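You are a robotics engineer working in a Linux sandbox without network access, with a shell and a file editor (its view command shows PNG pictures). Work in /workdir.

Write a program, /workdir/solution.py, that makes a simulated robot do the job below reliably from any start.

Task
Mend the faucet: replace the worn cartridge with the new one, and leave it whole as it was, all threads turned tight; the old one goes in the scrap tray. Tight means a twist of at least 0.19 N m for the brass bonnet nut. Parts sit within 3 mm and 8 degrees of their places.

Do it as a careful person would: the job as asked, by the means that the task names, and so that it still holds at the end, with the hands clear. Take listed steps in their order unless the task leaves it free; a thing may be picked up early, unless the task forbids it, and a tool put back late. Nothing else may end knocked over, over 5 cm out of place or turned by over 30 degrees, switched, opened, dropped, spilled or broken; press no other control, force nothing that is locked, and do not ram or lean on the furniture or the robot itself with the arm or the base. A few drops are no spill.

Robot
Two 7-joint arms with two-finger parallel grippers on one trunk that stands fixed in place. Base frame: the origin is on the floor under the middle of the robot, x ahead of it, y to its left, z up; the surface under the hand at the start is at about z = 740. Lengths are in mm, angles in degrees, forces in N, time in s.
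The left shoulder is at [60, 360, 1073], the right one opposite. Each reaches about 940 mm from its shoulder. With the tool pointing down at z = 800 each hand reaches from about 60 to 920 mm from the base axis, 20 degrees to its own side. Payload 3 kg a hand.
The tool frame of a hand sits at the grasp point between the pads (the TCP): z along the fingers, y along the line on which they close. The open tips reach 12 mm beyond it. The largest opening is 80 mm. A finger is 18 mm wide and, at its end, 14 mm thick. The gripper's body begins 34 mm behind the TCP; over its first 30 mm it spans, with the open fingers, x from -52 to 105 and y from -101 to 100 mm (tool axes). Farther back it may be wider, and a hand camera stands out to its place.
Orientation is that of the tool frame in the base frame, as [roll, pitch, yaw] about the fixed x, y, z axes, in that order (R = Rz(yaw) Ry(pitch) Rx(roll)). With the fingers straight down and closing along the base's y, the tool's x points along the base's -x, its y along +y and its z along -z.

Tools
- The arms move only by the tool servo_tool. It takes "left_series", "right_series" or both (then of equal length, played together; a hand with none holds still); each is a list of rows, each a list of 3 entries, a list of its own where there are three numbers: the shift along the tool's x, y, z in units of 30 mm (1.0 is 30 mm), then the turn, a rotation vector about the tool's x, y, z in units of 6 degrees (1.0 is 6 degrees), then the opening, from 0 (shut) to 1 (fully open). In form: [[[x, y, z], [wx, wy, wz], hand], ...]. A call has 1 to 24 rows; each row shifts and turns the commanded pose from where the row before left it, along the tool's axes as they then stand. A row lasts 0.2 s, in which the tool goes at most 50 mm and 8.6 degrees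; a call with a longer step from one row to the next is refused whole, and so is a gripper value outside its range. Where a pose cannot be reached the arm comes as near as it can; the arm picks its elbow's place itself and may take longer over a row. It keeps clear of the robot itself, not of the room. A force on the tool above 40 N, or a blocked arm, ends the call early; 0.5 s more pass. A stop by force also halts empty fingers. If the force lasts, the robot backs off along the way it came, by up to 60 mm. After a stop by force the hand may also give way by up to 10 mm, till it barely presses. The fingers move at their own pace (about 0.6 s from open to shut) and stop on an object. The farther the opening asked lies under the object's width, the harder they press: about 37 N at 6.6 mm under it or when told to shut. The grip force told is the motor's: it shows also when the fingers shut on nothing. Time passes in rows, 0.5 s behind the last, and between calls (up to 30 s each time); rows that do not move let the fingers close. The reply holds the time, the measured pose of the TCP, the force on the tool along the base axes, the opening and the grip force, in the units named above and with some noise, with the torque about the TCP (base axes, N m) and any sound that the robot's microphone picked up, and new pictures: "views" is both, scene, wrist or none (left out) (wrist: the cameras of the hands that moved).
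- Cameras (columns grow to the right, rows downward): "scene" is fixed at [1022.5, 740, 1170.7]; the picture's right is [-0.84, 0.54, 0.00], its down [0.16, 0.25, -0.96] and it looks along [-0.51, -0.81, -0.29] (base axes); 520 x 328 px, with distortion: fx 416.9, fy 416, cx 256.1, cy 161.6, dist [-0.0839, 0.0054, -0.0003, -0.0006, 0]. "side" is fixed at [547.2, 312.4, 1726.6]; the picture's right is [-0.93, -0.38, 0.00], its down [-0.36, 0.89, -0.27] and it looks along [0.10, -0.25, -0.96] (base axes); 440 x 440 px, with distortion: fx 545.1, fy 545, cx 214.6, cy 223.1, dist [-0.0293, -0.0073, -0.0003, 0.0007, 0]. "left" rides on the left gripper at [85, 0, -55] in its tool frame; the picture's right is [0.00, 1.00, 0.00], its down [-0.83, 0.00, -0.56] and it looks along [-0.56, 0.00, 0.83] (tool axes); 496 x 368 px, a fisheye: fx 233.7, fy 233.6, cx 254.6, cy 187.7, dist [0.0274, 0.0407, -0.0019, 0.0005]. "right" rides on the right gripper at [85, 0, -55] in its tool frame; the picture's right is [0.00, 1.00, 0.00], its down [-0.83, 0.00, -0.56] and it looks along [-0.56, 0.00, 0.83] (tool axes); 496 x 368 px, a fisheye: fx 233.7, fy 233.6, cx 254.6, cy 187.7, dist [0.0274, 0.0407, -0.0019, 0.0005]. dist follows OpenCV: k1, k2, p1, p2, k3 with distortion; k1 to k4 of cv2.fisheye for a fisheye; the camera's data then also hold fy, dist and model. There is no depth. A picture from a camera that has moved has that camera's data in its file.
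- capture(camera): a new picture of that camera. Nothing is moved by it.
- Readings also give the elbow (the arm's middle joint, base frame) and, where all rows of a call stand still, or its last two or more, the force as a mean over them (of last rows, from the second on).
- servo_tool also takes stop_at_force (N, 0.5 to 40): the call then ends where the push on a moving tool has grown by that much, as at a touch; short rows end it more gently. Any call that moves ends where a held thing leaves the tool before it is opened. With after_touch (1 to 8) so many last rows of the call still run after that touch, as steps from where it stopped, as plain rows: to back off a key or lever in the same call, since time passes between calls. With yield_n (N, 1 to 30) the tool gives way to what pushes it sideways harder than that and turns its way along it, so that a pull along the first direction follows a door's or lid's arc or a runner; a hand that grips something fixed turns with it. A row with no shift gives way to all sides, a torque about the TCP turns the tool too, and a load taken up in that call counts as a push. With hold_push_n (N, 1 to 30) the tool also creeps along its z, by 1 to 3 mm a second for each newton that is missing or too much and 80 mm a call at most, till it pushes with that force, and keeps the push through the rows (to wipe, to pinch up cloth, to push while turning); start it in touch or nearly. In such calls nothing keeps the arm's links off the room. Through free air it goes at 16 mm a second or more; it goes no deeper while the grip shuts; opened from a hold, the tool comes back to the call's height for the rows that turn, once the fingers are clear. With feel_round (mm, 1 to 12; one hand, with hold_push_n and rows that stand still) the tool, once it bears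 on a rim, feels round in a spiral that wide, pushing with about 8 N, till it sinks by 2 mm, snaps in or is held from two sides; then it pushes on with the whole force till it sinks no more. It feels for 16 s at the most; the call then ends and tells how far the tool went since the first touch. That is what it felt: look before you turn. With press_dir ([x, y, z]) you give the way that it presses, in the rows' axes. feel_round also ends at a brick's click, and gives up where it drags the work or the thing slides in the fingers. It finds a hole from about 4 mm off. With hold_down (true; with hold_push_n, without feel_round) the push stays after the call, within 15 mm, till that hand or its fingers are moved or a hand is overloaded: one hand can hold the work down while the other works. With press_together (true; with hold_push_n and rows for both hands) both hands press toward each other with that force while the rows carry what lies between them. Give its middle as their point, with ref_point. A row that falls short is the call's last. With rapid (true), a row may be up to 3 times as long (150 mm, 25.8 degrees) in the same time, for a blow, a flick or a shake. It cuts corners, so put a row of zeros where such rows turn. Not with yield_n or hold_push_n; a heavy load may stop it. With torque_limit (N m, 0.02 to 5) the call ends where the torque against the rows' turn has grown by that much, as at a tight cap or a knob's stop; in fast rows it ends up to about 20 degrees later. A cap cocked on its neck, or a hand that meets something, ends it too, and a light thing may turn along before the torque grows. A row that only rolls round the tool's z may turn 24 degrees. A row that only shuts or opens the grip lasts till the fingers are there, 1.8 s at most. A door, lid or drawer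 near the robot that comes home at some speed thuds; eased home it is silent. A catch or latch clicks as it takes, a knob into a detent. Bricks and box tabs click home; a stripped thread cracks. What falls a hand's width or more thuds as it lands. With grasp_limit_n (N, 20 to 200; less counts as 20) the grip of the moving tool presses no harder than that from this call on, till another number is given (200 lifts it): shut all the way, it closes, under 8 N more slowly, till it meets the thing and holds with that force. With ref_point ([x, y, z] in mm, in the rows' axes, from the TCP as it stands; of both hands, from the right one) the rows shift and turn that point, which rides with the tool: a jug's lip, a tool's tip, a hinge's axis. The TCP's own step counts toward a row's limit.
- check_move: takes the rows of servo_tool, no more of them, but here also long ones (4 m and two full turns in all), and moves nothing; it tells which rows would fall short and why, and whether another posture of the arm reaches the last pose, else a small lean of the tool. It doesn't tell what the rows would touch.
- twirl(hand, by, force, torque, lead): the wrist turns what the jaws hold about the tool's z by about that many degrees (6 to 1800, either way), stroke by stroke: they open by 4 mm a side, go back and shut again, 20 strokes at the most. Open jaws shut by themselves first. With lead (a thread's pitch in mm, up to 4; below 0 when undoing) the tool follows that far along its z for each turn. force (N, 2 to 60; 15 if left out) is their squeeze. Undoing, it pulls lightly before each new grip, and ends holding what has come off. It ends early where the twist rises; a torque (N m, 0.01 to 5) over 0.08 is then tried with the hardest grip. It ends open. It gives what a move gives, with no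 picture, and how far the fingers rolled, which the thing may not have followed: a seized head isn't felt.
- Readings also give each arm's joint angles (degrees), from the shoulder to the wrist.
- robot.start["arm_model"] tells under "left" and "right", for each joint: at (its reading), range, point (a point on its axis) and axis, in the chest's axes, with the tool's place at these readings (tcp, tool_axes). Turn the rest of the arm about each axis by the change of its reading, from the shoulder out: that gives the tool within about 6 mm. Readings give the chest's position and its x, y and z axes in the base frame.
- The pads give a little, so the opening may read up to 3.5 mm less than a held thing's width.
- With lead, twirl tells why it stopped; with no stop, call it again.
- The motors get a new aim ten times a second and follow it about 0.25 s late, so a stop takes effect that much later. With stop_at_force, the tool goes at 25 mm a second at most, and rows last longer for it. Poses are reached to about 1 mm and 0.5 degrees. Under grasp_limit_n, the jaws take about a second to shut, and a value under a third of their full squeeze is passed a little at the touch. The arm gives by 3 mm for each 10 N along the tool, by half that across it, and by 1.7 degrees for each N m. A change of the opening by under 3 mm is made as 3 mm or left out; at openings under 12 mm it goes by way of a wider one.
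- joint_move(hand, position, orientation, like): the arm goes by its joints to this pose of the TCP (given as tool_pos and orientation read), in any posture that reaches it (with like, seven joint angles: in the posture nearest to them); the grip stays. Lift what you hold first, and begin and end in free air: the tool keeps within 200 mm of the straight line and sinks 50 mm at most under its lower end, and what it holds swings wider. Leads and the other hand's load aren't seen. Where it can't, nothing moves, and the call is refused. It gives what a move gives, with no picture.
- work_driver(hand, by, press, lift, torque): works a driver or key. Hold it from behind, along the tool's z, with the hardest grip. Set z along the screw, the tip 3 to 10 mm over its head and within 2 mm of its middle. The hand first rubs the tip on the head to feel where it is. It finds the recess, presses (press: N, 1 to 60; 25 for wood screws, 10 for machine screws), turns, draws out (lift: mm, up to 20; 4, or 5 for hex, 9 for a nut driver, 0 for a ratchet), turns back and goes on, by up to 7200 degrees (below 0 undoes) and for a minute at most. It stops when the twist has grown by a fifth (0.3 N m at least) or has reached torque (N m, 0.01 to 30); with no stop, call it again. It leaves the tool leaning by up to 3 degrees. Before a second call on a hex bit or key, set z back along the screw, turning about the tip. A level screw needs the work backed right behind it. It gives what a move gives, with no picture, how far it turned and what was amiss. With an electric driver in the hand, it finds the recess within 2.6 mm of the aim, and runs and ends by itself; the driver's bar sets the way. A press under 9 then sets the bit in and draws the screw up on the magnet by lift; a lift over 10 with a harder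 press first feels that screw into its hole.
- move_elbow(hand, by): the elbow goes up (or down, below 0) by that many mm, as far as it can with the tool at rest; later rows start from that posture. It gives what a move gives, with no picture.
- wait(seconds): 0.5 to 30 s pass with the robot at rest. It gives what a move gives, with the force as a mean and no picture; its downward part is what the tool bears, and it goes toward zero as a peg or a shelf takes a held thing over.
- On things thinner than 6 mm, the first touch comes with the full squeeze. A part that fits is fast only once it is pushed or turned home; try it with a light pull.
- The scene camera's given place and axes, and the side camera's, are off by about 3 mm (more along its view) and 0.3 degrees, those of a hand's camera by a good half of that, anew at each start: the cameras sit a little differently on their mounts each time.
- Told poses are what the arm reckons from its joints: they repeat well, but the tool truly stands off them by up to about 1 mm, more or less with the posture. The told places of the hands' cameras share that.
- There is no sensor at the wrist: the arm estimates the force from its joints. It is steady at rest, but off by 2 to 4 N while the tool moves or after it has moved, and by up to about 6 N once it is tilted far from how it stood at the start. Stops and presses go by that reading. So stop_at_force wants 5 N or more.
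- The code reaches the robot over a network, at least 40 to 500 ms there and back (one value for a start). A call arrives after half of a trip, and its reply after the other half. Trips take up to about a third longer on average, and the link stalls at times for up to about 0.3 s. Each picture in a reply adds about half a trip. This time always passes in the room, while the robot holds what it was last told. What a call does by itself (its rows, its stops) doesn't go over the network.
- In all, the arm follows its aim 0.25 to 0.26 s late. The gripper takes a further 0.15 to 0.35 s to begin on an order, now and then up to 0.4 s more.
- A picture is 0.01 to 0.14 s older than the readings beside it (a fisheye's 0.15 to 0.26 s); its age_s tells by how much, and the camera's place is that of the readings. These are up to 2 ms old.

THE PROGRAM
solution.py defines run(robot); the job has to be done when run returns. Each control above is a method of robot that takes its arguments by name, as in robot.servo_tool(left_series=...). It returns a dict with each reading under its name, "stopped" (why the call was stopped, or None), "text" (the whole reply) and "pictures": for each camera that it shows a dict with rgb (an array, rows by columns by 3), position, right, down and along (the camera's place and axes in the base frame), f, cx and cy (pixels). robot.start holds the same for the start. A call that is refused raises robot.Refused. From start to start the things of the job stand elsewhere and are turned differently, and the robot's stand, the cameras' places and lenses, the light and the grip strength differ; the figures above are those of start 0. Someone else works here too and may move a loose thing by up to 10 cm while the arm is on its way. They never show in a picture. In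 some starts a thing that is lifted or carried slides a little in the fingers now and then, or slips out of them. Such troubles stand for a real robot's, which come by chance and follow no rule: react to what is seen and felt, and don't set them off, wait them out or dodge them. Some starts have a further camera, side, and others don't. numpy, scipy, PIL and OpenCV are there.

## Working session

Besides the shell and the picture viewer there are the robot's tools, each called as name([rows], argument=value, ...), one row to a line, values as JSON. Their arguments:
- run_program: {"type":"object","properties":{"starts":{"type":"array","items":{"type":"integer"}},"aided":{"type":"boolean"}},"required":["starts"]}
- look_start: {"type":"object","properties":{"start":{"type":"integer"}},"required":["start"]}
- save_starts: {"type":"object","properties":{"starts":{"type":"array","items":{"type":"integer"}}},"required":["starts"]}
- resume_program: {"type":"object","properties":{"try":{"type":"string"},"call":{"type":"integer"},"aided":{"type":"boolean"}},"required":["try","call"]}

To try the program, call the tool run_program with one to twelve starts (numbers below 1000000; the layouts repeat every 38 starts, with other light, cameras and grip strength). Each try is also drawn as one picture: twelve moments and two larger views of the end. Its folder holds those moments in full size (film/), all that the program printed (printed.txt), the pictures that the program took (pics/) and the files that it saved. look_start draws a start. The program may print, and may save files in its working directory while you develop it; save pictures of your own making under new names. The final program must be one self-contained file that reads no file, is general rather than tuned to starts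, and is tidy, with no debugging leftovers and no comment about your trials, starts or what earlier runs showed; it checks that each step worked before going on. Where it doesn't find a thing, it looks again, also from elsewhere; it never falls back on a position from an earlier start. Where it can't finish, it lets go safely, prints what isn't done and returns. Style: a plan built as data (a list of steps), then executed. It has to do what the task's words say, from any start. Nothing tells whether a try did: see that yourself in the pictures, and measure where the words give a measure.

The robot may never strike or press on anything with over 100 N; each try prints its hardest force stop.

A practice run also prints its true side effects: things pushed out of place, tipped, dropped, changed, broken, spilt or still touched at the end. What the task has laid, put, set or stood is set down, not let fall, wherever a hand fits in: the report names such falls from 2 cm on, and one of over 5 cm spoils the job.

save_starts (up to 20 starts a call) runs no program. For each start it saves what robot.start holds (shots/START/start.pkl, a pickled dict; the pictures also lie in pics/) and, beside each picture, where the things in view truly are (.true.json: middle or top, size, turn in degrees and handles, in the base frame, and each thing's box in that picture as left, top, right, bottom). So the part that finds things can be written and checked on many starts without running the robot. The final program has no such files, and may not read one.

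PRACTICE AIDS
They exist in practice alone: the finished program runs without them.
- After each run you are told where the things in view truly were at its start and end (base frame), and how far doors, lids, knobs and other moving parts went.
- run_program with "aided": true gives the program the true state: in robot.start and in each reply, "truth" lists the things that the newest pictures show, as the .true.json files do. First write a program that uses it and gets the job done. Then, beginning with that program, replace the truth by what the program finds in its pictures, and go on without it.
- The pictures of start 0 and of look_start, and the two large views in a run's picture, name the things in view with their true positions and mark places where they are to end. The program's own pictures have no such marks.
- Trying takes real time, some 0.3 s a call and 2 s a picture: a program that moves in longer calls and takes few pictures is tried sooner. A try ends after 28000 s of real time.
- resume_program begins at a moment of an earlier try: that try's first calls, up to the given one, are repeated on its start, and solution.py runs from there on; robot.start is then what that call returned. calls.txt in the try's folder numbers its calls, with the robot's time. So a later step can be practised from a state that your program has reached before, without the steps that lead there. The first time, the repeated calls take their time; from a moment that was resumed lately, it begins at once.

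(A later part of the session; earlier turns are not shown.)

```bash
cd /workdir; sed -n 1,480p dev/core.py
```

```text
"""Mends the faucet: strips it, swaps the cartridge and builds it up again.

One arm does the work and its hand camera does the seeing. Lengths are in mm and angles in
degrees. A hand's heading is the bearing along which its camera looks; a part's yaw equals
the spout's bearing when the part sits in the faucet.
"""
from collections import namedtuple
from itertools import combinations, product

import cv2
import numpy as np
from scipy.optimize import least_squares, minimize
from scipy.spatial.transform import Rotation

BENCH_Z, TRAY_Z, PLATE_Z, MOUTH_Z = 740.0, 744.0, 757.0, 820.0
GUARD_Z = 835.0  # under this height the hand feels its way
TRAVEL_Z = 935.0  # a hand with its load clears the faucet
HIGH_Z = 1050.0  # a hand clears the leaflet
WRIST_PLAY = 140.0
UP = np.array([0.0, 0.0, 1.0])

# Colours are ranges of log(red / green) and log(green / blue).
RED = (0.55, 9), (-9, 0.7)
BLUE = (-9, -0.05), (-9, -0.1)
BRASS = (0, 0.6), (0.65, 9)
CHROME = (-0.3, 0.35), (-0.3, 0.45)
BROWN = (0, 0.55), (0.1, 0.75)

# seat, entry: the height of the part's foot when it is home, and where it meets its guide.
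# slack: how far over its seat it may rest before it is pushed or screwed home.
# grip, width: where the jaws take it, over its foot, and their gap there.
# jaw_step: the turn from one way of gripping it to the next.
# rims: (radius, height, first, last angle from the side that faces the camera) of its edges.
# sides: (radius, from, to height) of its upright walls. skin: (radius, height) of its colour.
Part = namedtuple("Part", "name seat entry slack push grip width jaw_step radius height rims sides skin colour")

LEVER = Part("lever", 861, 876, 6, 12, 21, 44.7, 180, 23, 42,
             ((17.8, 28, 0, 180), (22.5, 24, 0, 180), (22.5, 0, 0, 65)), ((22.5, 1, 12),), (13, 28), CHROME)
DOME = Part("dome", 810, 854, 8, 26, 38, 54.8, 15, 28, 48,
            ((13.5, 48, 0, 180), (24.8, 48, 0, 180), (28, 44.5, 0, 180), (28, 0, 0, 65)), ((28, 1, 28),),
            (19, 48), CHROME)
NUT = Part("nut", 812, 840, 7.5, 0, 32, 47.6, 15, 25, 42,
           ((12.5, 41, 0, 180), (23.7, 41, 0, 180), (24.8, 0, 0, 65)), ((24.8, 1, 22),), (18, 41), BRASS)
RING = Part("ring", 840, 851, 4, 0, 14.5, 32.7, 15, 17, 9,
            ((12, 8.3, 0, 180), (17, 8.3, 0, 180), (17, 0, 0, 65), (12, 0, 115, 180)), (), (14.5, 8.3), RED)
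NEW = Part("new cartridge", 802, 820, 11, 26, 64, 9, 90, 20, 74,
           ((17.3, 0.5, 0, 65), (17.3, 38, 0, 110), (11.8, 48.5, 0, 90), (11.8, 38, 0, 65)),
           ((17.3, 1, 38), (11.8, 40, 48)), (17.3, 28), BLUE)
WORN = NEW._replace(name="worn cartridge", colour=BROWN)

TRAY_HALF, TRAY_HEIGHT, PLATE_HALF = np.array([55.0, 42.5]), 25.0, np.array([70.0, 50.0])
SPOUT_LENGTH, SPOUT_RADIUS, HANDLE_LENGTH = 178.0, 10.0, 92.0
DOTS = {"red": (1.6, 7, 28.1), "blue": (1.6, -7, 28.1)}  # on the lever's cap
SCREWS = [(u, v, PLATE_Z) for u in (-57, 57) for v in (-37, 37)]

FOUND, SURE = 0.33, 0.42  # the share of a part's outline that has to show: at its known place, or elsewhere
FREE_TWIST, TIGHT = 0.09, 0.33  # N m: what a loose nut may read, and well over what a tight one needs

Place = namedtuple("Place", "foot yaw")
Hold = namedtuple("Hold", "part offset pitch yaw")  # how a part sits in the jaws


class Mishap(Exception):
    """A step went wrong and may be tried again."""


# ---------------------------------------------------------------- geometry

def wrap(angle):
    return (angle + 180.0) % 360.0 - 180.0


def along(angle):
    """Level unit vectors with these bearings."""
    angle = np.radians(angle)
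    return np.stack([np.cos(angle), np.sin(angle), np.zeros_like(angle)], -1)


def bearing(vector):
    return np.degrees(np.arctan2(vector[..., 1], vector[..., 0]))


def span(vector):
    """Length as seen from above."""
    return np.hypot(vector[..., 0], vector[..., 1])


def at_height(point, z):
    return np.array([point[0], point[1], z], float)


def upright_axes(yaw, lean=0.0):
    """Axes turned by yaw, with the lower end swung toward that bearing by lean."""
    yaw, lean = np.broadcast_arrays(yaw, np.radians(lean))
    ahead, cos, sin = along(yaw), np.cos(lean)[..., None], np.sin(lean)[..., None]
    return np.stack([ahead * cos + UP * sin, along(yaw + 90), UP * cos - ahead * sin], -1)


def tool_axes(heading, lean=0.0):
    return upright_axes(heading, lean) * [-1, 1, -1]


def placed(points, place):
    """Points of a thing's own frame in the base frame."""
    return np.asarray(points, float) @ upright_axes(place.yaw).T + place.foot


def grid(centre, half, pitch):
    steps = np.arange(-(half // pitch), half // pitch + 1) * pitch
    x, y = np.meshgrid(steps, steps)
    return np.dstack([x, y, np.zeros_like(x)]) + centre


def circle(radius, z, count=16):
    return radius * along(np.arange(count) * 360 / count) + z * UP


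def rectangle(half, z, count=13):
    x, y = np.meshgrid(*np.linspace(-half, half, count).T)
    rim = np.pad(np.zeros((count - 2, count - 2), bool), 1, constant_values=True)
    return np.column_stack([x[rim], y[rim], np.full(rim.sum(), z)])


def inside(points, place, half):
    return (np.abs((points - place.foot) @ upright_axes(place.yaw))[..., :2] < half).all(-1)


# ---------------------------------------------------------------- pictures

class Picture:
    def __init__(self, data, mount=np.zeros(6)):
        self.rgb = data["rgb"]
        self.focal = np.array([data["f"], data.get("fy", data["f"])])
        self.centre = np.array([data["cx"], data["cy"]])
        self.dist = np.array(data.get("dist", np.zeros(5)), float)
        self.fisheye = data.get("model") == "fisheye"
        u, _, vt = np.linalg.svd([data["right"], data["down"], data["along"]])
        self.told = np.array(data["position"], float), u @ vt
        self.remount(mount)

        smooth = cv2.GaussianBlur(self.rgb.astype(np.float32), (0, 0), 0.7)
        self.tint = -np.diff(np.log(smooth + 4), axis=2)
        self.features = {"red": self.tint[..., 0], "blue": -self.tint.sum(2), "grey": -self.tint[..., 1]}

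        # Edge directions as doubled angles, so that dark-to-light and light-to-dark agree.
        level = cv2.GaussianBlur(smooth.mean(2), (0, 0), 3)[..., None] + 25
        slope = (cv2.Sobel(smooth, -1, 1, 0) + 1j * cv2.Sobel(smooth, -1, 0, 1)) / (8 * level)
        edges = (slope ** 2).sum(2)
        edges /= cv2.dilate(np.abs(edges), np.ones((3, 3))) + 0.025 ** 2
        self.edges = np.dstack([edges.real, edges.imag]).astype(np.float32)

        # The part of a hand camera's picture that the gripper leaves free.
        x, y = np.moveaxis((np.dstack(np.indices(self.rgb.shape[:2])[::-1]) - self.centre) / self.focal, 2, 0)
        fingers = (y > 0.22) & (np.abs(x) > 0.3) & (np.abs(x) < 0.31 + 1.4 * y)
        self.clear = (np.hypot(x, y) < 1.15) & (y < 0.52) & ~fingers

    def remount(self, mount):
        """Corrects the told pose of the camera by a shift and a turn in its own axes."""
        place, axes = self.told
        self.place = place + mount[:3] @ axes
        self.axes = Rotation.from_rotvec(mount[3:], degrees=True).as_matrix() @ axes

    def fisheye_radius(self, angle):
        return angle * np.polyval([*self.dist[3::-1], 1], angle * angle)

    def project(self, points):
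        q = (np.asarray(points, float) - self.place) @ self.axes.T
        if self.fisheye:
            r = span(q) + 1e-9
            scale = self.fisheye_radius(np.minimum(np.arctan2(r, q[..., 2]), 1.5)) / r
            return q[..., :2] * scale[..., None] * self.focal + self.centre
        flat = np.clip(q[..., :2] / np.maximum(q[..., 2:], 1e-3), -1.2, 1.2)
        scale = np.polyval([self.dist[1], self.dist[0], 1], span(flat) ** 2)
        return flat * scale[..., None] * self.focal + self.centre

    def rays(self, pixels):
        flat = (pixels - self.centre) / self.focal
        radius, table = span(flat) + 1e-9, np.linspace(0, 1.5, 300)
        angle = np.interp(radius, self.fisheye_radius(table), table)
        return np.column_stack([flat * (np.sin(angle) / radius)[:, None], np.cos(angle)]) @ self.axes

    def sample(self, image, points):
        """The image's values at a two-dimensional array of points."""
        return cv2.remap(np.asarray(image, np.float32), self.project(points).astype(np.float32), None, cv2.INTER_CUBIC)

    def shows(self, point):
        return self.sample(self.clear, point[None, None])[0, 0] > 0.9

    def edge_score(self, outline, feet, axes):
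        """For each pose, the share of the outline that lies along edges of the picture."""
        points, ahead = (feet[:, None] + ends @ np.swapaxes(axes, -1, -2) for ends in outline)
        way = (self.project(ahead) - self.project(points)) @ [1, 1j]
        return (self.sample(self.edges, points) @ [1, -1j] * -(way / (np.abs(way) + 1e-9)) ** 2).real.mean(1)


def has_colour(tint, colour):
    low, high = np.transpose(colour)
    return ((tint > low) & (tint < high)).all(-1)


def outline(part, distance=85.0, spacing=6.0):
    """Short pieces of the part's visible edges, for a camera that far off toward +x."""
    points, ways = [], []
    for radius, z, first, last in part.rims:
        angles = np.outer([1, -1], np.arange(first + spacing / 2, last, spacing)).ravel()
        points.append(radius * along(angles) + z * UP)
        ways.append(along(angles + 90))
    for (radius, low, high), sign in product(part.sides, (1, -1)):
        heights = np.arange(low, high, spacing / 3)[:, None]
        points.append(radius * along(sign * np.degrees(np.arccos(radius / max(distance, radius)))) + heights * UP)
        ways.append(np.ones_like(heights) * UP)
    points = np.concatenate(points)
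    return points, points + 0.1 * np.concatenate(ways)


def polish(score, starts):
    """Climbs from each start to the top of score; gives the highest top and where it is."""
    tops = [minimize(lambda x: -score(x[None])[0], start, method="Nelder-Mead",
                     options={"initial_simplex": start + 0.6 * np.eye(len(start) + 1, len(start), -1),
                              "xatol": 0.03, "fatol": 2e-3}) for start in starts]
    best = min(tops, key=lambda top: top.fun)
    return -best.fun, best.x


def find_standing(picture, part, feet):
    """The score and the foot of the part standing upright near one of these feet."""
    def facing(feet):
        return upright_axes(bearing(picture.place - feet))

    def coloured(feet):
        skin = part.skin[0] * along(np.array([-50.0, -25, 0, 25, 50])) + part.skin[1] * UP
        tint = picture.sample(picture.tint, feet[:, None] + skin @ np.swapaxes(facing(feet), 1, 2))
        return has_colour(np.median(tint, 1), part.colour) & tint.any(2).all(1)

    feet = feet.reshape(-1, 3)
    feet = np.concatenate([some[coloured(some)] for some in np.array_split(feet, len(feet) // 8000 + 1)])
    if not len(feet):
        return 0.0, None
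    rough = outline(part, spacing=15.0)
    scores = np.concatenate([picture.edge_score(rough, some, facing(some))
                             for some in np.array_split(feet, len(feet) // 8000 + 1)])
    tops = []
    for foot in feet[np.argsort(-scores)[:4]]:
        fine, axes = outline(part, span(picture.place - foot)), facing(foot)
        score, shift = polish(lambda xy: picture.edge_score(fine, foot + xy @ np.eye(2, 3), axes), [np.zeros(2)])
        tops.append((score, foot + [*shift, 0]))
    return max(tops, key=lambda top: top[0])


def find_held(picture, hold, tcp, axes):
    """The score, the foot's offset from the TCP and the pitch of a part in the jaws."""
    level_axes, edges = axes * [-1, 1, -1], outline(hold.part)

    def offsets(x):
        return (x[:, :3] - hold.part.grip * UP) * [-1, -1, 1]

    def score(x):
        part_axes = level_axes @ upright_axes(0.0, -x[:, 3]) * [-1, -1, 1]
        feet = tcp + np.einsum("nij,nj->ni", part_axes, x[:, :3] - hold.part.grip * UP)
        return picture.edge_score(edges, feet, part_axes)

    tries = np.array(list(product(np.arange(-7, 7.1, 0.7), [0], np.arange(-7, 7.1, 0.7),
                                  hold.pitch + np.arange(-14, 14.1, 1.0))))
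    best, x = polish(score, tries[np.argsort(-score(tries))[:4]])
    return best, offsets(x[None])[0], x[3]


def dot_scores(picture, foot, axes):
    """How well each whole degree of yaw fits the line between the lever's red and blue dots."""
    cap = foot + axes[:, 2] * DOTS["red"][2]
    red, blue = (find_mark(picture, colour, cap, 12) for colour in DOTS)
    if red is None or blue is None or abs(span(red - blue) - 14) > 2.5:
        return np.zeros(360)
    return along(np.arange(360.0) + 90) @ (red - blue) / 14


def rib_scores(picture, foot, axes):
    """How well the new cartridge's rib stands out of its body for each whole degree of yaw."""
    rib = np.array(list(product([-2, 0, 2], [-19.2], [2, 8, 14, 20, 24])))
    points = rib @ np.swapaxes(upright_axes(np.arange(360.0)), 1, 2)
    eye = (picture.place - foot) @ axes
    sight = (points - eye) / (points[..., 2:] - eye[2])
    beside_body = np.all([span(eye + sight * (z - eye[2])) > 18.2 for z in range(0, 40, 2)], 0)
    blue = picture.sample(picture.features["blue"], foot + points @ axes.T)
    return (np.clip(blue / 0.4, -1, 1) * beside_body).sum(1) / (beside_body.sum(1) + 1)


def peak_yaw(scores):
    """The middle of the highest hump of scores given for 0, 1, ... 359 degrees."""
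    best = np.argmax(sum(np.roll(scores, shift) for shift in range(-8, 9)))
    near = np.arange(best - 25, best + 26)
    weights = np.maximum(scores[near % 360] - (scores[best] + np.median(scores)) / 2, 0) + 1e-9
    return np.average(near, weights=weights)


def rough_tray(pictures):
    points = grid([550, 0, BENCH_Z + 15], 900, 6.0)
    votes = sum(cv2.blur(p.sample(p.tint[..., 0] > 0.7, points), (13, 13)) for p in pictures)
    return at_height(points.reshape(-1, 3)[votes.argmax()], BENCH_Z)


def find_tray(pictures, centre, half, yaws=range(0, 180, 4)):
    """The score and the place of the red tray, at most half from centre."""
    pitch = 2.0
    points, near = grid(at_height(centre, BENCH_Z), half + 84, pitch), grid(np.zeros(3), 84, pitch)
    masks = [np.where(p.clear, has_colour(p.tint, RED), 0.4) for p in pictures]
    red = np.mean([np.minimum(*(p.sample(mask, points + z * UP) for z in (2, TRAY_HEIGHT - 2)))
                   for p, mask in zip(pictures, masks)], 0)
    tops = []
    for yaw in yaws:
        floor, border = (inside(near, Place(np.zeros(3), yaw), TRAY_HALF + margin) for margin in (0, 14))
        border &= ~floor
        match = cv2.GaussianBlur(cv2.filter2D(red, -1, floor / floor.sum() - border / border.sum()), (0, 0), 1)
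        match[span(points - centre) > half] = 0
        tops.append((match.max(), Place(points.reshape(-1, 3)[match.argmax()], yaw)))
    return max(tops, key=lambda top: top[0])


def blobs(image, radius):
    """How far each pixel stands above a ring around it."""
    size = round(radius)
    ring = cv2.circle(np.zeros((2 * size + 1, 2 * size + 1), np.uint8), (size, size), size, 1)
    image = cv2.GaussianBlur(image, (0, 0), radius / 5)
    return np.maximum(image - cv2.dilate(image, ring), 0)


def find_faucet(pictures, centre):
    """The score and the place of the faucet, by the dots on its lever and the screws in its plate."""
    pitch, small = 1.5, np.ones((3, 3))
    cap, plate = (grid(at_height(centre, z), 350, pitch) for z in (LEVER.seat + DOTS["red"][2], PLATE_Z))
    dots = [{colour: cv2.dilate(blobs(p.sample(p.features[colour], cap), 6 / pitch), small) for colour in DOTS}
            for p in pictures]
    screws = 0
    for picture in pictures:
        grey = picture.sample(picture.features["grey"], plate)
        on_plate = cv2.blur(grey, (15, 15)) < -0.3
        screws += cv2.dilate(np.minimum(blobs(grey, 7.5 / pitch), 0.08) * on_plate, np.ones((5, 5)))

    def shifted(image, point, yaw):
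        x, y, _ = upright_axes(yaw) @ point / pitch
        return cv2.warpAffine(image, np.float32([[1, 0, -x], [0, 1, -y]]), image.shape[::-1])

    tops = []
    for yaw in np.arange(0.0, 360.0, 5.0):
        pairs = (np.minimum(*(shifted(seen[colour], DOTS[colour], yaw) for colour in DOTS)) for seen in dots)
        match = sum(cv2.dilate(np.minimum(pair, 0.12), small) for pair in pairs)
        match = cv2.GaussianBlur(match * sum(np.sqrt(shifted(screws, screw, yaw)) for screw in SCREWS), (0, 0), 1)
        tops.append((match.max(), Place(at_height(cap.reshape(-1, 3)[match.argmax()], 0), yaw)))
    return max(tops, key=lambda top: top[0])


def find_mark(picture, colour, point, search):
    """Where a coloured dot or a grey screw shows near this point and at its height, or None."""
    pitch, size = 0.25, 7 if colour == "grey" else 5
    points = grid(point, search + 3 * size, pitch)
    feature = picture.sample(picture.features[colour], points)
    contrast = cv2.GaussianBlur(feature, (0, 0), size / 4 / pitch) - cv2.GaussianBlur(feature, (0, 0), size / 2 / pitch)
    near = span(points - point) < search
    strength = contrast[near].max()
    if strength < (0.03 if colour == "grey" else 0.1):
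        return None
    mark = np.average(points[near], 0, np.maximum(contrast[near] - 0.8 * strength, 0))
    if colour == "grey" and picture.sample(picture.features[colour], mark + circle(8, 0, 32)[None]).max() > -0.27:
        return None
    return mark


def measure_faucet(pictures, rough):
    """The faucet's exact place and the camera's mount, from the marks seen all round."""
    marks = [(colour, np.add(dot, LEVER.seat * UP)) for colour, dot in DOTS.items()]
    marks += [("grey", np.array(screw)) for screw in SCREWS]
    spread = np.array([2, 2, 2, 0.17, 0.17, 0.17, 10, 10, 5, 0.7, 0.5, 0.5])

    def faucet(x):
        return Place(rough.foot + [x[6], x[7], 0], rough.yaw + x[8])

    def where(x, colour, point):
        return placed(point + (colour != "grey") * x[9:], faucet(x))

    def misses(x):
        for picture in pictures:
            picture.remount(x[:6])
        return np.concatenate([(p.project(where(x, *mark)) - pixel) / 0.3 for p, mark, pixel in seen] + [x / spread])

    x = np.zeros(12)
    for search in (8, 3):
        seen = [(p, mark, find_mark(p, mark[0], where(x, *mark), search)) for p, mark in product(pictures, marks)]
        seen = [(p, mark, p.project(point)) for p, mark, point in seen if point is not None]
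        x = least_squares(misses, x, loss="soft_l1").x
        close = np.linalg.norm(misses(x)[:-12].reshape(-1, 2), axis=1) < 4
    if close.sum() < 12 or close.mean() < 0.7:
        raise Mishap("the marks on the faucet don't agree")
    return faucet(x), x[:6]


def find_free_bench(pictures, centre):
    """Points of the bench, and the room around each that has the bench's own colour."""
    pitch = 3.0
    points = grid(at_height(centre, BENCH_Z), 420, pitch)
    votes, views = np.zeros((2, *points.shape[:2]))
    for picture in pictures:
        tint, seen = picture.sample(picture.tint, points), picture.sample(picture.clear, points) > 0.9
        wood = seen & (np.abs(span(points - centre) - 120) < 40) & has_colour(tint, ((0.1, 0.38), (0.27, 0.55)))
        if wood.sum() > 100:
            votes += seen & (np.abs(tint - np.median(tint[wood], 0) - [0, 0.01]) < [0.08, 0.1]).all(2)
            views += seen
    free = cv2.medianBlur(((votes > 0.6 * views) & (views > 1)).astype(np.uint8), 5)
    room = cv2.distanceTransform(np.pad(free, 1), cv2.DIST_L2, 5)[1:-1, 1:-1] * pitch
    return points[::4, ::4].reshape(-1, 3), room[::4, ::4].ravel()


def find_leaflet(pictures, centre):
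    """A point of the leaflet's sloping face and its normal, from its print; None if there is none."""
    sift, views, cloud = cv2.SIFT_create(contrastThreshold=0.015), [], [np.zeros((0, 3))]
    for picture in pictures:
        keys, looks = sift.detectAndCompute(cv2.cvtColor(picture.rgb, cv2.COLOR_RGB2GRAY), np.uint8(picture.clear))
        if len(keys) > 1:
            views.append((picture.place, picture.rays(cv2.KeyPoint_convert(keys)), looks))
    for (eye_a, rays_a, looks_a), (eye_b, rays_b, looks_b) in combinations(views, 2):
        pairs = [best for best, second in cv2.BFMatcher().knnMatch(looks_a, looks_b, 2)
                 if best.distance < 0.8 * second.distance]
        a, b = rays_a[[pair.queryIdx for pair in pairs]], rays_b[[pair.trainIdx for pair in pairs]]
        normal = np.cross(a, b)
        spread = (normal ** 2).sum(1) + 1e-12
        far_a, far_b = ((np.cross(eye_b - eye_a, ray) * normal).sum(1) / spread for ray in (b, a))
        on_a, on_b = eye_a + a * far_a[:, None], eye_b + b * far_b[:, None]
        cloud.append(on_a[(np.minimum(far_a, far_b) > 50) & (spread > 0.02) & (np.linalg.norm(on_a - on_b, axis=1) < 3)])
    cloud = np.concatenate(cloud)
    away = span(cloud - centre)
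    cloud = cloud[(cloud[:, 2] > BENCH_Z + 30) & (cloud[:, 2] < HIGH_Z) & (away > 100) & (away < 480)]
    if len(cloud) < 20:
        return None
    a, b, c = cloud[np.random.default_rng(0).integers(len(cloud), size=(3, 2000))]
    normals = np.cross(b - a, c - a)
    normals /= np.linalg.norm(normals, axis=1, keepdims=True) + 1e-9
    on_face = np.abs(np.einsum("tpi,ti->tp", cloud - a[:, None], normals)) < 4
    face = cloud[on_face[np.argmax(on_face.sum(1) * (np.abs(np.abs(normals[:, 2]) - 0.5) < 0.2))]]
    if len(face) < 20:
        return None
    normal = np.linalg.svd(face - face.mean(0), full_matrices=False)[2][2]
    return face.mean(0), normal * np.sign(normal[2])


# ---------------------------------------------------------------- the arm

class Arm:
    """Moves one hand to absolute poses: a position, a heading and a lean."""

    def __init__(self, robot, side):
        self.robot, self.side, self.reply = robot, side, robot.start
        self.sign = 1 if side == "left" else -1
        self.shoulder = np.add(robot.start["arm_model"][side]["point"][0], robot.start["chest position"])
        self.opening = float(self.reading("finger_gap"))
        self.aim_at(self.measured_pose())
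        self.reckoned = self.measured()  # where the rows sent so far put the tool
        self.camera = (robot.start["pictures"][side]["position"] - self.pos) @ self.reckoned[1]
        self.mount = np.zeros(6)

    def reading(self, name):
        return np.array(self.reply[f"{self.side}_{name}"], float)

    def measured(self):
        """The position and the axes of the tool."""
        return self.reading("tool_pos"), Rotation.from_euler("xyz", self.reading("orientation"), degrees=True).as_matrix()

    def measured_pose(self):
        pos, axes = self.measured()
        rough = bearing(pos - self.shoulder) + self.sign * self.reading("joint angles")[6]
        return np.array([*pos, rough + wrap(bearing(axes[:, 1]) - 90 - rough), np.degrees(np.arcsin(-axes[2, 0]))])

    def aim_at(self, pose):
        self.pos, self.heading, self.lean = pose[:3], *pose[3:]
        self.reckoned = self.pos, tool_axes(self.heading, self.lean)

    def mid_heading(self, pos):
        """The heading at which the wrist is in the middle of its range."""
        return bearing(pos - self.shoulder) - 45 * self.sign

    def wrist_turn(self, pos, heading):
        return wrap(heading - self.mid_heading(pos))
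```

```bash
cd /workdir; sed -n 480,1100p dev/core.py | head -c 29000
```

```text
        return wrap(heading - self.mid_heading(pos))

    def spare_reach(self, pos, axes=tool_axes(0.0)):
        wrist = np.einsum("...i,...ij->...j", pos - self.shoulder, axes) - [0, 0, 207]
        return 718 - np.hypot(span(wrist) - 88, wrist[..., 2])

    def nearest_reachable(self, pos, spare):
        pos = np.array(pos, float)
        while self.spare_reach(pos) < spare:
            pos -= along(bearing(pos - self.shoulder))
        return pos

    def row_to(self, pose):
        pos, axes = self.reckoned
        self.aim_at(pose)
        spin = Rotation.from_matrix(axes.T @ self.reckoned[1]).as_rotvec(degrees=True)
        return [np.round((self.pos - pos) @ axes / 30, 6).tolist(), np.round(spin / 6, 6).tolist(), min(self.opening / 80, 1.0)]

    def move(self, pos=None, heading=None, lean=None, step=35.0, turn=7.5, rest=0, loaded=False, **options):
        """Goes in rows of at most step mm and turn degrees; tells why it was stopped, if it was.

        Half of what the tool ends off its aim is made up for in the next move, unless it is loaded.
        """
        start = np.array([*self.pos, self.heading, self.lean])
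        way = np.array([*(self.pos if pos is None else pos), self.heading if heading is None else heading,
                        self.lean if lean is None else lean]) - start
        count = int(np.ceil(max(np.linalg.norm(way[:3]) / step, np.linalg.norm(way[3:]) / turn, 1)))
        poses = start + way * np.minimum(np.arange(1, count + rest + 1) / count, 1)[:, None]
        for some in np.split(poses, range(24, len(poses), 24)):
            self.reply = self.robot.servo_tool(**{f"{self.side}_series": [self.row_to(pose) for pose in some]}, **options)
            if self.reply["stopped"]:
                self.aim_at(start + way * ((self.measured_pose() - start) @ way) / (way @ way + 1e-9))
                if "stop_at_force" not in options:
                    self.reckoned = self.measured()
                return self.reply["stopped"]
        if not loaded:
            (pos, axes), (true_pos, true_axes) = self.reckoned, self.measured()
            self.reckoned = (pos + true_pos) / 2, Rotation.from_matrix([axes, true_axes]).mean().as_matrix()
        return None

    def set_jaws(self, opening):
        """Opens or shuts the jaws, and tells their gap."""
        self.opening = opening
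        self.reply = self.robot.servo_tool(**{f"{self.side}_series": [[[0, 0, 0], [0, 0, 0], opening / 80]]})
        return self.reading("finger_gap")

    def look(self):
        pos, axes = self.measured()
        data = self.robot.capture(camera=self.side)["pictures"][self.side]
        return Picture({**data, "position": pos + axes @ self.camera}, self.mount)


# ---------------------------------------------------------------- the bench

def jaw_opening(part):
    return part.width + 23


def top_points(part):
    """The top of a part, as points in its own frame."""
    if part.width < part.radius:
        return np.concatenate([circle(part.radius, 38), circle(12, 49), circle(6.5, part.height)])
    handle = np.linspace([30, 0, part.height], [HANDLE_LENGTH, 0, part.height], 8 if part is LEVER else 0)
    return np.concatenate([circle(part.radius, part.height), handle + [0, 8, 0], handle - [0, 8, 0]])


class Bench:
    """Knows what stands where, and chooses hand poses that keep clear of it."""

    def __init__(self, arm, faucet, tray, pictures):
        self.arm, self.faucet, self.tray = arm, faucet, tray
        self.spots, self.room = find_free_bench(pictures, faucet.foot)
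        self.leaflet = find_leaflet(pictures, faucet.foot)
        self.places = {part: self.seat(part) for part in (LEVER, DOME, NUT, RING, WORN)}
        self.failed = []  # the headings of grasps that came to nothing

    def seat(self, part):
        return Place(at_height(self.faucet.foot, part.seat), self.faucet.yaw)

    def on_faucet(self, part):
        return part in self.places and span(self.places[part].foot - self.faucet.foot) < 15

    def in_tray(self, part):
        return part in self.places and inside(self.places[part].foot, self.tray, TRAY_HALF)

    def ground(self, part, centre, half, pitch):
        """Points around centre on which the part could stand."""
        points = grid(at_height(centre, BENCH_Z), half, pitch)
        points[inside(points, self.tray, TRAY_HALF), 2] = TRAY_Z
        points[inside(points, self.faucet, PLATE_HALF), 2] = PLATE_Z
        others = [self.faucet.foot] + [place.foot for other, place in self.places.items() if other is not part]
        return points[np.all([span(points - foot) > 30 for foot in others], 0)]

    def follow(self, picture):
        """Notes where the loose things in the picture stand; tells whether one has moved."""
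        moved = False
        score, tray = find_tray([picture], self.tray.foot, 130)
        if score > max(find_tray([picture], self.tray.foot, 3, [self.tray.yaw])[0] + 0.1, 0.6):
            moved, self.tray = True, tray
        for part, place in self.places.items():
            if self.on_faucet(part) or not picture.shows(place.foot):
                continue
            score, foot = find_standing(picture, part, grid(place.foot, 6, 1.0))
            if score < FOUND:
                score, foot = find_standing(picture, part, self.ground(part, place.foot, 130, 1.5))
                if score < SURE:
                    continue
            shifted = span(foot - place.foot) > 6
            self.places[part] = Place(foot, None if shifted and part.jaw_step > 15 else place.yaw)
            moved |= shifted
        return moved

    def obstacles(self, but):
        """Points on top of all that a hand coming down could meet."""
        spout = np.linspace([30, 0, 0], [SPOUT_LENGTH, 0, 0], 20)[:, None] + circle(SPOUT_RADIUS, MOUTH_Z + 2, 4)
        fixed = [spout.reshape(-1, 3), circle(28, MOUTH_Z), rectangle(PLATE_HALF, PLATE_Z)]
        points = [placed(np.concatenate(fixed), self.faucet), placed(rectangle(TRAY_HALF - 2, TRAY_HEIGHT), self.tray)]
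        points += [placed(top_points(part), Place(place.foot, place.yaw or 0.0))
                   for part, place in self.places.items() if part is not but]
        return np.concatenate(points)

    def clearance(self, part, tcp, heading, lean):
        """The least room around the hand and the part on the way down to each pose."""
        half_gap, axes = jaw_opening(part) / 2, tool_axes(heading, lean)
        handle = HANDLE_LENGTH - part.radius if part is LEVER else 0
        # Rounded boxes in the tool frame: from x, to x, half y, rounding, lower end.
        boxes = [(-4, 4, half_gap + 9, 5, 12), (-5, 5, half_gap + 21, 6, -6), (-32, 85, 81, 20, -34),
                 (-handle, handle, 0, part.radius, part.grip)]
        view = (0, 45, 0, part.radius, part.grip - 28)
        obstacles, least = self.obstacles(part), []

        def room(x, y, z, back, front, half, rounding, end):
            aside = np.hypot(x - np.clip(x, back, front), y - np.clip(y, -half, half)) - rounding
            return np.maximum(aside, z - end).min(1)

        for some in np.array_split(np.arange(len(tcp)), len(tcp) // 1000 + 1):
            local = np.moveaxis((obstacles - tcp[some, None]) @ axes[some], 2, 0)
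            least.append(np.min([room(*local, *box) for box in boxes] + [np.maximum(room(*local, *view) + 12, 4)], 0))
        least = np.concatenate(least)
        if self.leaflet:
            point, normal = self.leaflet
            x, y, z = (normal @ axes).T
            for back, front, half, rounding, end in boxes:
                nearest = np.minimum(back * x, front * x) - half * np.abs(y) - rounding * np.hypot(x, y) + end * z
                least = np.minimum(least, (tcp - point) @ normal + nearest)
        return least

    def best_pose(self, part, tcp, heading, lean, merit, wanted):
        """Of these poses the one that is reached, has the room wanted and has the most merit."""
        arm = self.arm
        turn, axes = arm.wrist_turn(tcp, heading), tool_axes(heading, lean)
        above = tcp + axes[..., 2] * ((TRAVEL_Z - tcp[:, 2]) / axes[:, 2, 2])[:, None]
        spare = np.minimum(arm.spare_reach(tcp, axes), arm.spare_reach(above, axes))
        merit = merit - np.abs(turn) / 100 + np.minimum(spare, 15) / 3 + np.minimum(span(tcp - arm.shoulder) - 380, 0) / 10
        usable = np.flatnonzero((np.abs(turn) <= WRIST_PLAY) & (spare > 0))
        if not len(usable):
            raise Mishap(f"there is no place for the {part.name} within reach")
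        room = self.clearance(part, tcp[usable], heading[usable], lean[usable])
        best = np.argmax(merit[usable] + np.minimum(room, wanted) + 3 * np.minimum(room - 3, 0))
        if room[best] < -5:
            raise Mishap(f"there is no room for the hand with the {part.name}")
        best = usable[best]
        return tcp[best], arm.mid_heading(tcp[best]) + turn[best], lean[best]

    def grasp_pose(self, part):
        """A pose that grips the part, if possible so that it can go straight onto the faucet."""
        foot, yaw = self.places[part]
        skews = (0, -8, 8, -16, 16) if part.jaw_step > 15 else (0,)
        turn, skew, lean = np.array(list(product(np.arange(0.0, 360.0, part.jaw_step), skews, range(-24, 25, 8)))).T
        fits = np.abs(self.arm.wrist_turn(self.faucet.foot, self.faucet.yaw + turn)) <= WRIST_PLAY
        tcp = foot + part.grip * UP + np.abs(lean)[:, None] * UP * (part is RING) / 6
        heading = yaw + turn + skew
        shunned = sum(np.abs(wrap(heading - failed)) < 40 for failed in self.failed)
        return self.best_pose(part, tcp, heading, lean, 8 * fits - 9 * shunned - np.abs(skew) / 4 - np.abs(lean) / 2, 15)

    def parking_pose(self, hold):
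        """A pose that stands the held part upright on free bench near the faucet."""
        part, away = hold.part, span(self.spots - self.faucet.foot)
        apart = np.min([span(self.spots - place.foot) for place in self.places.values()], 0, initial=90)
        merit = 7 * np.sqrt(np.clip(self.room - part.radius, 0, 40)) + apart / 2 - away / 12
        free = np.flatnonzero((self.room > part.radius + 10) & (away > 100) & (away < 300)
                              & ~inside(self.spots, self.tray, TRAY_HALF))
        spot, heading = (a.ravel() for a in np.meshgrid(free, self.arm.heading + np.arange(0.0, 360.0, 30.0)))
        tcp = self.spots[spot] - upright_axes(heading) @ hold.offset
        merit = merit[spot] - np.abs(wrap(heading - self.arm.heading)) / 60
        return self.best_pose(part, tcp, heading, np.full(len(tcp), hold.pitch), merit, 28)

    def tray_pose(self, hold):
        """A pose that stands the held part in the tray, leaning where that is needed to reach it."""
        u, v, heading, lean = np.array(list(product(range(-28, 29, 7), range(-16, 17, 8), range(0, 360, 20),
                                                    range(-24, 25, 6))), float).T
        tilt = lean - hold.pitch
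        feet = placed(np.column_stack([u, v, TRAY_Z - BENCH_Z + 17 * np.abs(np.sin(np.radians(tilt)))]), self.tray)
        tcp = feet - upright_axes(heading, tilt) @ hold.offset
        return self.best_pose(hold.part, tcp, heading, lean, -np.abs(tilt) / 2 - np.hypot(u, v) / 10, 12)


# ---------------------------------------------------------------- the job

class Job:
    def __init__(self, robot):
        self.arms = [Arm(robot, side) for side in ("right", "left")]
        self.start_pictures = [Picture(data) for data in robot.start["pictures"].values()]
        self.arm = self.bench = self.hold = None
        self.missing = set()

    # moving

    def go(self, *pose, **options):
        """Moves the working hand; tells whether a stop that was asked for ended the move."""
        stopped = self.arm.move(*pose, **options)
        if self.hold and not self.jaws_hold(self.hold.part):
            raise Mishap(f"the {self.hold.part.name} slipped out of the jaws")
        if stopped and not options.keys() & {"stop_at_force", "torque_limit"}:
            raise Mishap(f"the arm was stopped: {stopped}")
        return bool(stopped)

    def jaws_hold(self, part):
        return -2.5 < self.arm.reading("finger_gap") - part.width < 4

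    def along_fingers(self, z, pose=None):
        """The point at that height on the line along which the fingers come down."""
        tcp, heading, lean = pose or (self.arm.pos, self.arm.heading, self.arm.lean)
        fingers = tool_axes(heading, lean)[:, 2]
        return tcp + fingers * (z - tcp[2]) / fingers[2]

    def rise(self):
        if self.arm.pos[2] < TRAVEL_Z - 1:
            over_faucet = span(self.arm.pos - self.bench.faucet.foot) < 25
            self.go(at_height(self.arm.pos, TRAVEL_Z) if over_faucet else self.along_fingers(TRAVEL_Z))

    def feel_down(self, pos, step=4.0):
        """Goes gently toward pos; tells whether something stopped the hand before it."""
        return self.go(pos, step=step, loaded=True, stop_at_force=7)

    def come_down(self, pose, z):
        """Comes down toward a pose as far as that height, which has to be free."""
        quick = GUARD_Z + (self.hold.part.grip if self.hold else 12)
        if self.arm.pos[2] > quick + 5:
            self.go(self.along_fingers(max(quick, z), pose))
        for _ in range(2):
            if z >= quick or not self.feel_down(self.along_fingers(z, pose)):
                return
        raise Mishap("something is in the way of the hand")

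    def look_from(self, pos, turn):
        pos = self.arm.nearest_reachable(pos, 2 if pos[2] < HIGH_Z else 20)
        self.go(pos, self.arm.mid_heading(pos) + turn, 0.0, rest=2)
        return self.arm.look()

    def sweep(self, turns):
        """The wrist turns in the order that begins nearest to where the wrist is."""
        now = self.arm.heading - self.arm.mid_heading(self.arm.pos)
        return turns if abs(turns[0] - now) < abs(turns[-1] - now) else turns[::-1]

    def hover(self, choose):
        """Goes over the pose that choose gives, and chooses anew if things have been moved."""
        self.rise()
        for _ in range(5):
            pose = choose()
            self.go(self.along_fingers(TRAVEL_Z, pose), *pose[1:], rest=1)
            picture = self.arm.look()
            if not self.bench.follow(picture):
                return pose, picture
        raise Mishap("the things on the bench keep moving")

    # finding

    def choose_arm(self, effort):
        """Makes the arm with the least effort the working one, and takes the other out of the way."""
        self.arm, idle = sorted(self.arms, key=effort)
        idle.move(at_height(idle.pos, max(idle.pos[2], 1100)))
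        idle.move(at_height(idle.shoulder + [340, 0, 0], 1120), idle.mid_heading(idle.shoulder + [1, 0, 0]))
        self.go(at_height(self.arm.pos, max(self.arm.pos[2], HIGH_Z)))

    def survey(self):
        centre = rough_tray(self.start_pictures)
        self.choose_arm(lambda arm: span(centre - arm.shoulder) + 30 * arm.sign)
        for shift in [np.zeros(3), *circle(150, 0, 4)]:
            pictures = [self.look_from(at_height(centre + shift, HIGH_Z), turn) for turn in self.sweep((-120, 0, 120))]
            score, faucet = find_faucet(pictures, centre + shift)
            if score > 0.06:
                break
        else:
            raise Mishap("the faucet is not to be seen")
        tray = find_tray(pictures, centre, 200)[1]
        self.choose_arm(lambda arm: max(span(faucet.foot - arm.shoulder) + 60, span(tray.foot - arm.shoulder)))
        close = [self.look_from(at_height(faucet.foot, HIGH_Z), self.sweep((-130, 130))[0])]
        close += [self.look_from(at_height(faucet.foot, TRAVEL_Z), turn) for turn in self.sweep(range(-130, 131, 52))]
        faucet, self.arm.mount = measure_faucet(close, faucet)
        self.bench = Bench(self.arm, faucet, tray, pictures + close)
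        self.missing = {NEW}
        self.spot(NEW, close)

    def spot(self, part, pictures):
        """Looks for a missing part all over these pictures."""
        bench = self.bench
        feet = np.concatenate([bench.ground(part, bench.faucet.foot, 330, 2.0),
                               (bench.seat(part).foot + np.arange(0, 60, 1.0)[:, None] * UP)])
        score, foot = max((find_standing(picture, part, feet) for picture in pictures), key=lambda top: top[0])
        if score > SURE:
            bench.places[part] = Place(foot, None if part.jaw_step > 15 else 0.0)
            self.missing.discard(part)

    def search(self, part):
        """Looks for a missing part from over the faucet, then from higher up and all round."""
        centre = self.bench.faucet.foot
        self.rise()
        for pos in [at_height(centre, TRAVEL_Z), at_height(centre, HIGH_Z), *(centre + circle(160, HIGH_Z, 4))]:
            for turn in self.sweep((-120, 0, 120)):
                self.spot(part, [self.look_from(pos, turn)])
                if part not in self.missing:
                    self.go(at_height(centre, self.arm.pos[2]))
                    return
        self.go(at_height(centre, HIGH_Z))
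        raise Mishap(f"the {part.name} is not to be seen")

    def lose(self, part, why):
        self.bench.places.pop(part, None)
        self.missing.add(part)
        raise Mishap(f"the {part.name} {why}")

    def confirm(self, part, picture, half=8):
        """Checks in the picture that the part is at its place, and notes exactly where."""
        place = self.bench.places[part]
        score, foot = find_standing(picture, part, grid(place.foot, half, 0.7))
        if score < FOUND or span(foot - place.foot) > half + 1:
            self.lose(part, "is not where it should be")
        if not self.bench.on_faucet(part):
            self.bench.places[part] = Place(foot, place.yaw)
        return foot

    def read_yaw(self, part):
        """Finds out from above which way the lever or a cartridge is turned."""
        self.rise()
        scores = np.zeros(360)
        for turn in self.sweep((-110, 0, 110)):
            picture = self.look_from(at_height(self.bench.places[part].foot, TRAVEL_Z), turn)
            if self.bench.follow(picture):
                scores[:] = 0
            read = dot_scores if part is LEVER else rib_scores
            scores += read(picture, self.confirm(part, picture), np.eye(3))
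        self.bench.places[part] = self.bench.places[part]._replace(yaw=peak_yaw(scores))

    def inspect(self, picture):
        """Measures how the held part sits in the jaws."""
        part, (tcp, axes) = self.hold.part, self.arm.measured()
        score, offset, pitch = find_held(picture, self.hold, tcp, axes)
        if score < FOUND:
            raise Mishap(f"the {part.name} sits askew in the jaws")
        part_axes = axes * [-1, 1, -1] @ upright_axes(0.0, -pitch)
        dots = dot_scores(picture, tcp + part_axes @ offset, part_axes) if part is LEVER else 0
        self.hold = Hold(part, offset, pitch, peak_yaw(dots) - self.arm.heading if np.any(dots) else self.hold.yaw)

    # handling

    def grip(self, part):
        """Shuts the jaws on the part at whose place the hand is."""
        self.arm.set_jaws(0)
        if not self.jaws_hold(part):
            self.arm.set_jaws(jaw_opening(part))
            self.lose(part, "did not come between the jaws")
        yaw = self.bench.places.pop(part).yaw - self.arm.heading
        self.hold = Hold(part, -part.grip * UP, self.arm.lean, part.jaw_step * np.round(yaw / part.jaw_step)
                         if part.jaw_step == 90 else yaw)

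    def release(self, foot):
        """Opens the jaws on the held part, which stands on that foot."""
        hold, self.hold = self.hold, None
        self.bench.places[hold.part] = Place(foot, self.arm.heading + hold.yaw)
        self.arm.set_jaws(hold.part.width + 16)

    def held_foot(self):
        tcp, axes = self.arm.measured()
        return tcp + axes * [-1, 1, -1] @ upright_axes(0.0, -self.hold.pitch) @ self.hold.offset

    def reach_into_faucet(self, part, heading):
        """Brings the open jaws round a part that is on the faucet."""
        arm, foot = self.arm, self.bench.places[part].foot
        self.rise()
        arm.opening = jaw_opening(part)
        self.go(at_height(foot, TRAVEL_Z), heading, 0.0)
        self.come_down((foot, heading, 0.0), foot[2] + part.grip + 6)
        self.go(foot + part.grip * UP)

    def take_from_faucet(self, part):
        arm, (foot, yaw) = self.arm, self.bench.places[part]
        turns = arm.wrist_turn(foot, yaw + np.arange(0.0, 360.0, part.jaw_step))
        self.reach_into_faucet(part, arm.mid_heading(foot) + turns[np.abs(turns).argmin()])
        self.grip(part)
        self.go(arm.pos + 14 * UP, step=1.5, loaded=True)

    def take_from_bench(self, part):
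        arm, bench = self.arm, self.bench

        def choose():
            if bench.places[part].yaw is None:
                self.read_yaw(part)
            return bench.grasp_pose(part)

        arm.opening = jaw_opening(part)
        for _ in range(4):
            (tcp, heading, lean), _ = self.hover(choose)
            self.come_down((tcp, heading, lean), bench.places[part].foot[2] + part.height + 26)
            if not bench.follow(arm.look()):
                break
        else:
            raise Mishap("the things on the bench keep moving")
        pose = at_height(bench.places[part].foot, tcp[2]), heading, lean
        bench.failed.append(heading)
        self.go(self.along_fingers(arm.pos[2], pose))
        self.come_down(pose, tcp[2])
        self.grip(part)
        bench.failed.clear()

    def take(self, part):
        """Has the part in the jaws, clear of the bench."""
        if self.hold and self.hold.part is not part:
            self.set_down(self.bench.parking_pose)
        if not self.hold:
            if self.bench.places[part].yaw is None and self.bench.on_faucet(part):
                self.read_yaw(part)
            (self.take_from_faucet if self.bench.on_faucet(part) else self.take_from_bench)(part)
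        self.rise()

    def set_down(self, choose):
        """Stands the held part where choose says, and checks that it stays there."""
        part = self.hold.part
        for _ in range(3):
            before = self.hold
            pose, picture = self.hover(lambda: choose(self.hold))
            self.inspect(picture)
            if abs(self.hold.pitch - before.pitch) < 3 and np.linalg.norm(self.hold.offset - before.offset) < 3:
                break
        self.come_down(pose, pose[0][2] + 6)
        if not self.feel_down(self.along_fingers(pose[0][2] - 9, pose), step=2.0):
            self.bench.room[span(self.bench.spots - pose[0]) < 50] = 0
            raise Mishap(f"nothing bears the {part.name} there")
        foot = self.held_foot()
        self.release(at_height(foot, TRAY_Z if inside(foot, self.bench.tray, TRAY_HALF) else BENCH_Z))
        self.go(self.along_fingers(self.arm.pos[2] + 50), rest=1)
        self.confirm(part, self.arm.look(), 12)

    def bring_to_faucet(self, part):
        """Holds the part upright over the faucet, turned as it has to go in."""
        arm, faucet = self.arm, self.bench.faucet
        for _ in range(6):
            self.take(part)
            turn = arm.wrist_turn(faucet.foot, faucet.yaw - self.hold.yaw)
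            if part.jaw_step == 15:
                turn = np.clip(turn, -WRIST_PLAY, WRIST_PLAY)
            heading = arm.mid_heading(faucet.foot) + turn
            tcp = faucet.foot - upright_axes(heading) @ self.hold.offset
            spare = arm.spare_reach(at_height(tcp, part.seat + part.grip), tool_axes(heading, self.hold.pitch))
            if abs(turn) > WRIST_PLAY + 5 or abs(self.hold.pitch) > 9 or spare < -1:
                self.set_down(self.bench.parking_pose)
                continue
            self.go(at_height(tcp, TRAVEL_Z), heading, self.hold.pitch, rest=1)
            self.inspect(arm.look())
            skew = wrap(faucet.yaw - self.hold.yaw - heading) * (part.jaw_step > 15)
            if abs(skew) < 8 and abs(self.hold.pitch - arm.lean) < 3:
                self.go(None, heading + skew, self.hold.pitch)
                return
        raise Mishap(f"the {part.name} does not stay straight in the jaws")

    def lower_onto_faucet(self, part):
        """Lowers the held part till it rests near its seat, trying round about where it catches."""
        arm = self.arm
        self.bring_to_faucet(part)

        def tcp_for(foot_z, shift=0.0):
            return at_height(self.bench.faucet.foot + shift, foot_z) - upright_axes(arm.heading) @ self.hold.offset

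        self.feel_down(tcp_for(part.entry + 4))
        for shift in [*np.zeros((2, 3)), *circle(0.8, 0, 6), *circle(1.6, 0, 8)]:
            self.go(tcp_for(part.entry + 3, shift))
            self.feel_down(tcp_for(part.seat - 6, shift), step=2.5)
            if self.held_foot()[2] < part.seat + part.slack:
                return
            self.go(arm.pos + 4 * UP)
        raise Mishap(f"the {part.name} does not go onto the faucet")

    def check_seated(self, part):
        """Lets go of the part on the faucet, and checks from above that it sits in its seat."""
        if self.hold:
            self.release(self.bench.seat(part).foot)
        self.go(at_height(self.arm.pos, min(self.arm.pos[2] + 50, TRAVEL_Z)), rest=1)
        self.confirm(part, self.arm.look(), 2.5)

    # the steps

    def recover(self):
        """Notes a part that has left the jaws, and finds whatever is missing."""
        if self.hold and not self.jaws_hold(self.hold.part):
            self.missing.add(self.hold.part)
            self.hold = None
            self.arm.set_jaws(80)
        for part in list(self.missing):
            self.search(part)

    def lay_aside(self, part):
        if self.hold or self.bench.on_faucet(part):
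            self.take(part)
            self.set_down(self.bench.parking_pose)

    def scrap(self, part):
        if not self.bench.in_tray(part):
            self.take(part)
            self.set_down(self.bench.tray_pose)

    def fit(self, part):
        self.lower_onto_faucet(part)
        if part.push:
            self.go(self.arm.pos - (part.slack + part.push / 2) * UP, step=1.2, loaded=True, stop_at_force=part.push)
        self.check_seated(part)

    def regrip(self, part, heading):
        """Lets go of the nut, turns the wrist to that heading and takes the nut again."""
        height = self.held_foot()[2]
        self.release(at_height(self.bench.faucet.foot, height))
        self.go(at_height(self.arm.pos, height + part.grip + 2), heading, turn=22)
        self.go(self.bench.places[part].foot + part.grip * UP)
        self.grip(part)

    def unscrew(self, part):
        """Turns the nut back stroke by stroke, till a light pull lifts it."""
        arm = self.arm
        if self.hold or not self.bench.on_faucet(part):
            return
        middle = arm.mid_heading(self.bench.faucet.foot)
        self.reach_into_faucet(part, middle - 125)
        self.grip(part)
        for _ in range(10):
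            self.go(arm.pos + 1.5 * UP, loaded=True)
            self.go(None, middle + 125, turn=16, loaded=True, torque_limit=1.0)
            height = arm.reading("tool_pos")[2]
            self.go(arm.pos + 4.5 * UP, step=1.5, rest=1, loaded=True)
            if arm.reading("tool_pos")[2] > height + 2.5:
                return
            self.go(arm.pos - 5 * UP, loaded=True)
            self.regrip(part, middle - 125)
        raise Mishap("the nut does not come off")

    def ease_tight(self, last_heading):
        """Turns on in small steps for as long as the nut resists; tells whether it is tight."""
        twists = []
        while self.arm.heading > last_heading and (len(twists) < 2 or np.mean(twists[-4:]) > FREE_TWIST):
            self.go(None, self.arm.heading - 1.25, rest=1, loaded=True)
            twists.append(self.arm.reading("torque")[2])
            if sum(twists[-4:]) / 4 > TIGHT or twists[-1] > 2 * TIGHT:
                return True
        return False

    def tighten(self, part):
        """Screws the nut down stroke by stroke, till it is tight."""
        arm = self.arm
        middle = arm.mid_heading(self.bench.faucet.foot)
        self.reach_into_faucet(part, middle + 125)
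        self.grip(part)
        for _ in range(10):
            self.go(arm.pos - 1.5 * UP, loaded=True)
            while arm.heading > middle - 120:
                resisted = self.go(None, max(arm.heading - 130, middle - 125), turn=5.5, loaded=True, torque_limit=0.15)
                if resisted and self.ease_tight(middle - WRIST_PLAY):
                    self.check_seated(part)
                    return
            self.regrip(part, middle + 125)
        raise Mishap("the nut does not get tight")

    def put_on(self, part):
        self.lower_onto_faucet(part)
        self.release(at_height(self.bench.faucet.foot, self.held_foot()[2]))

    def withdraw(self):
        self.rise()
        self.go(self.arm.nearest_reachable(at_height(self.arm.pos, HIGH_Z), 30))
```

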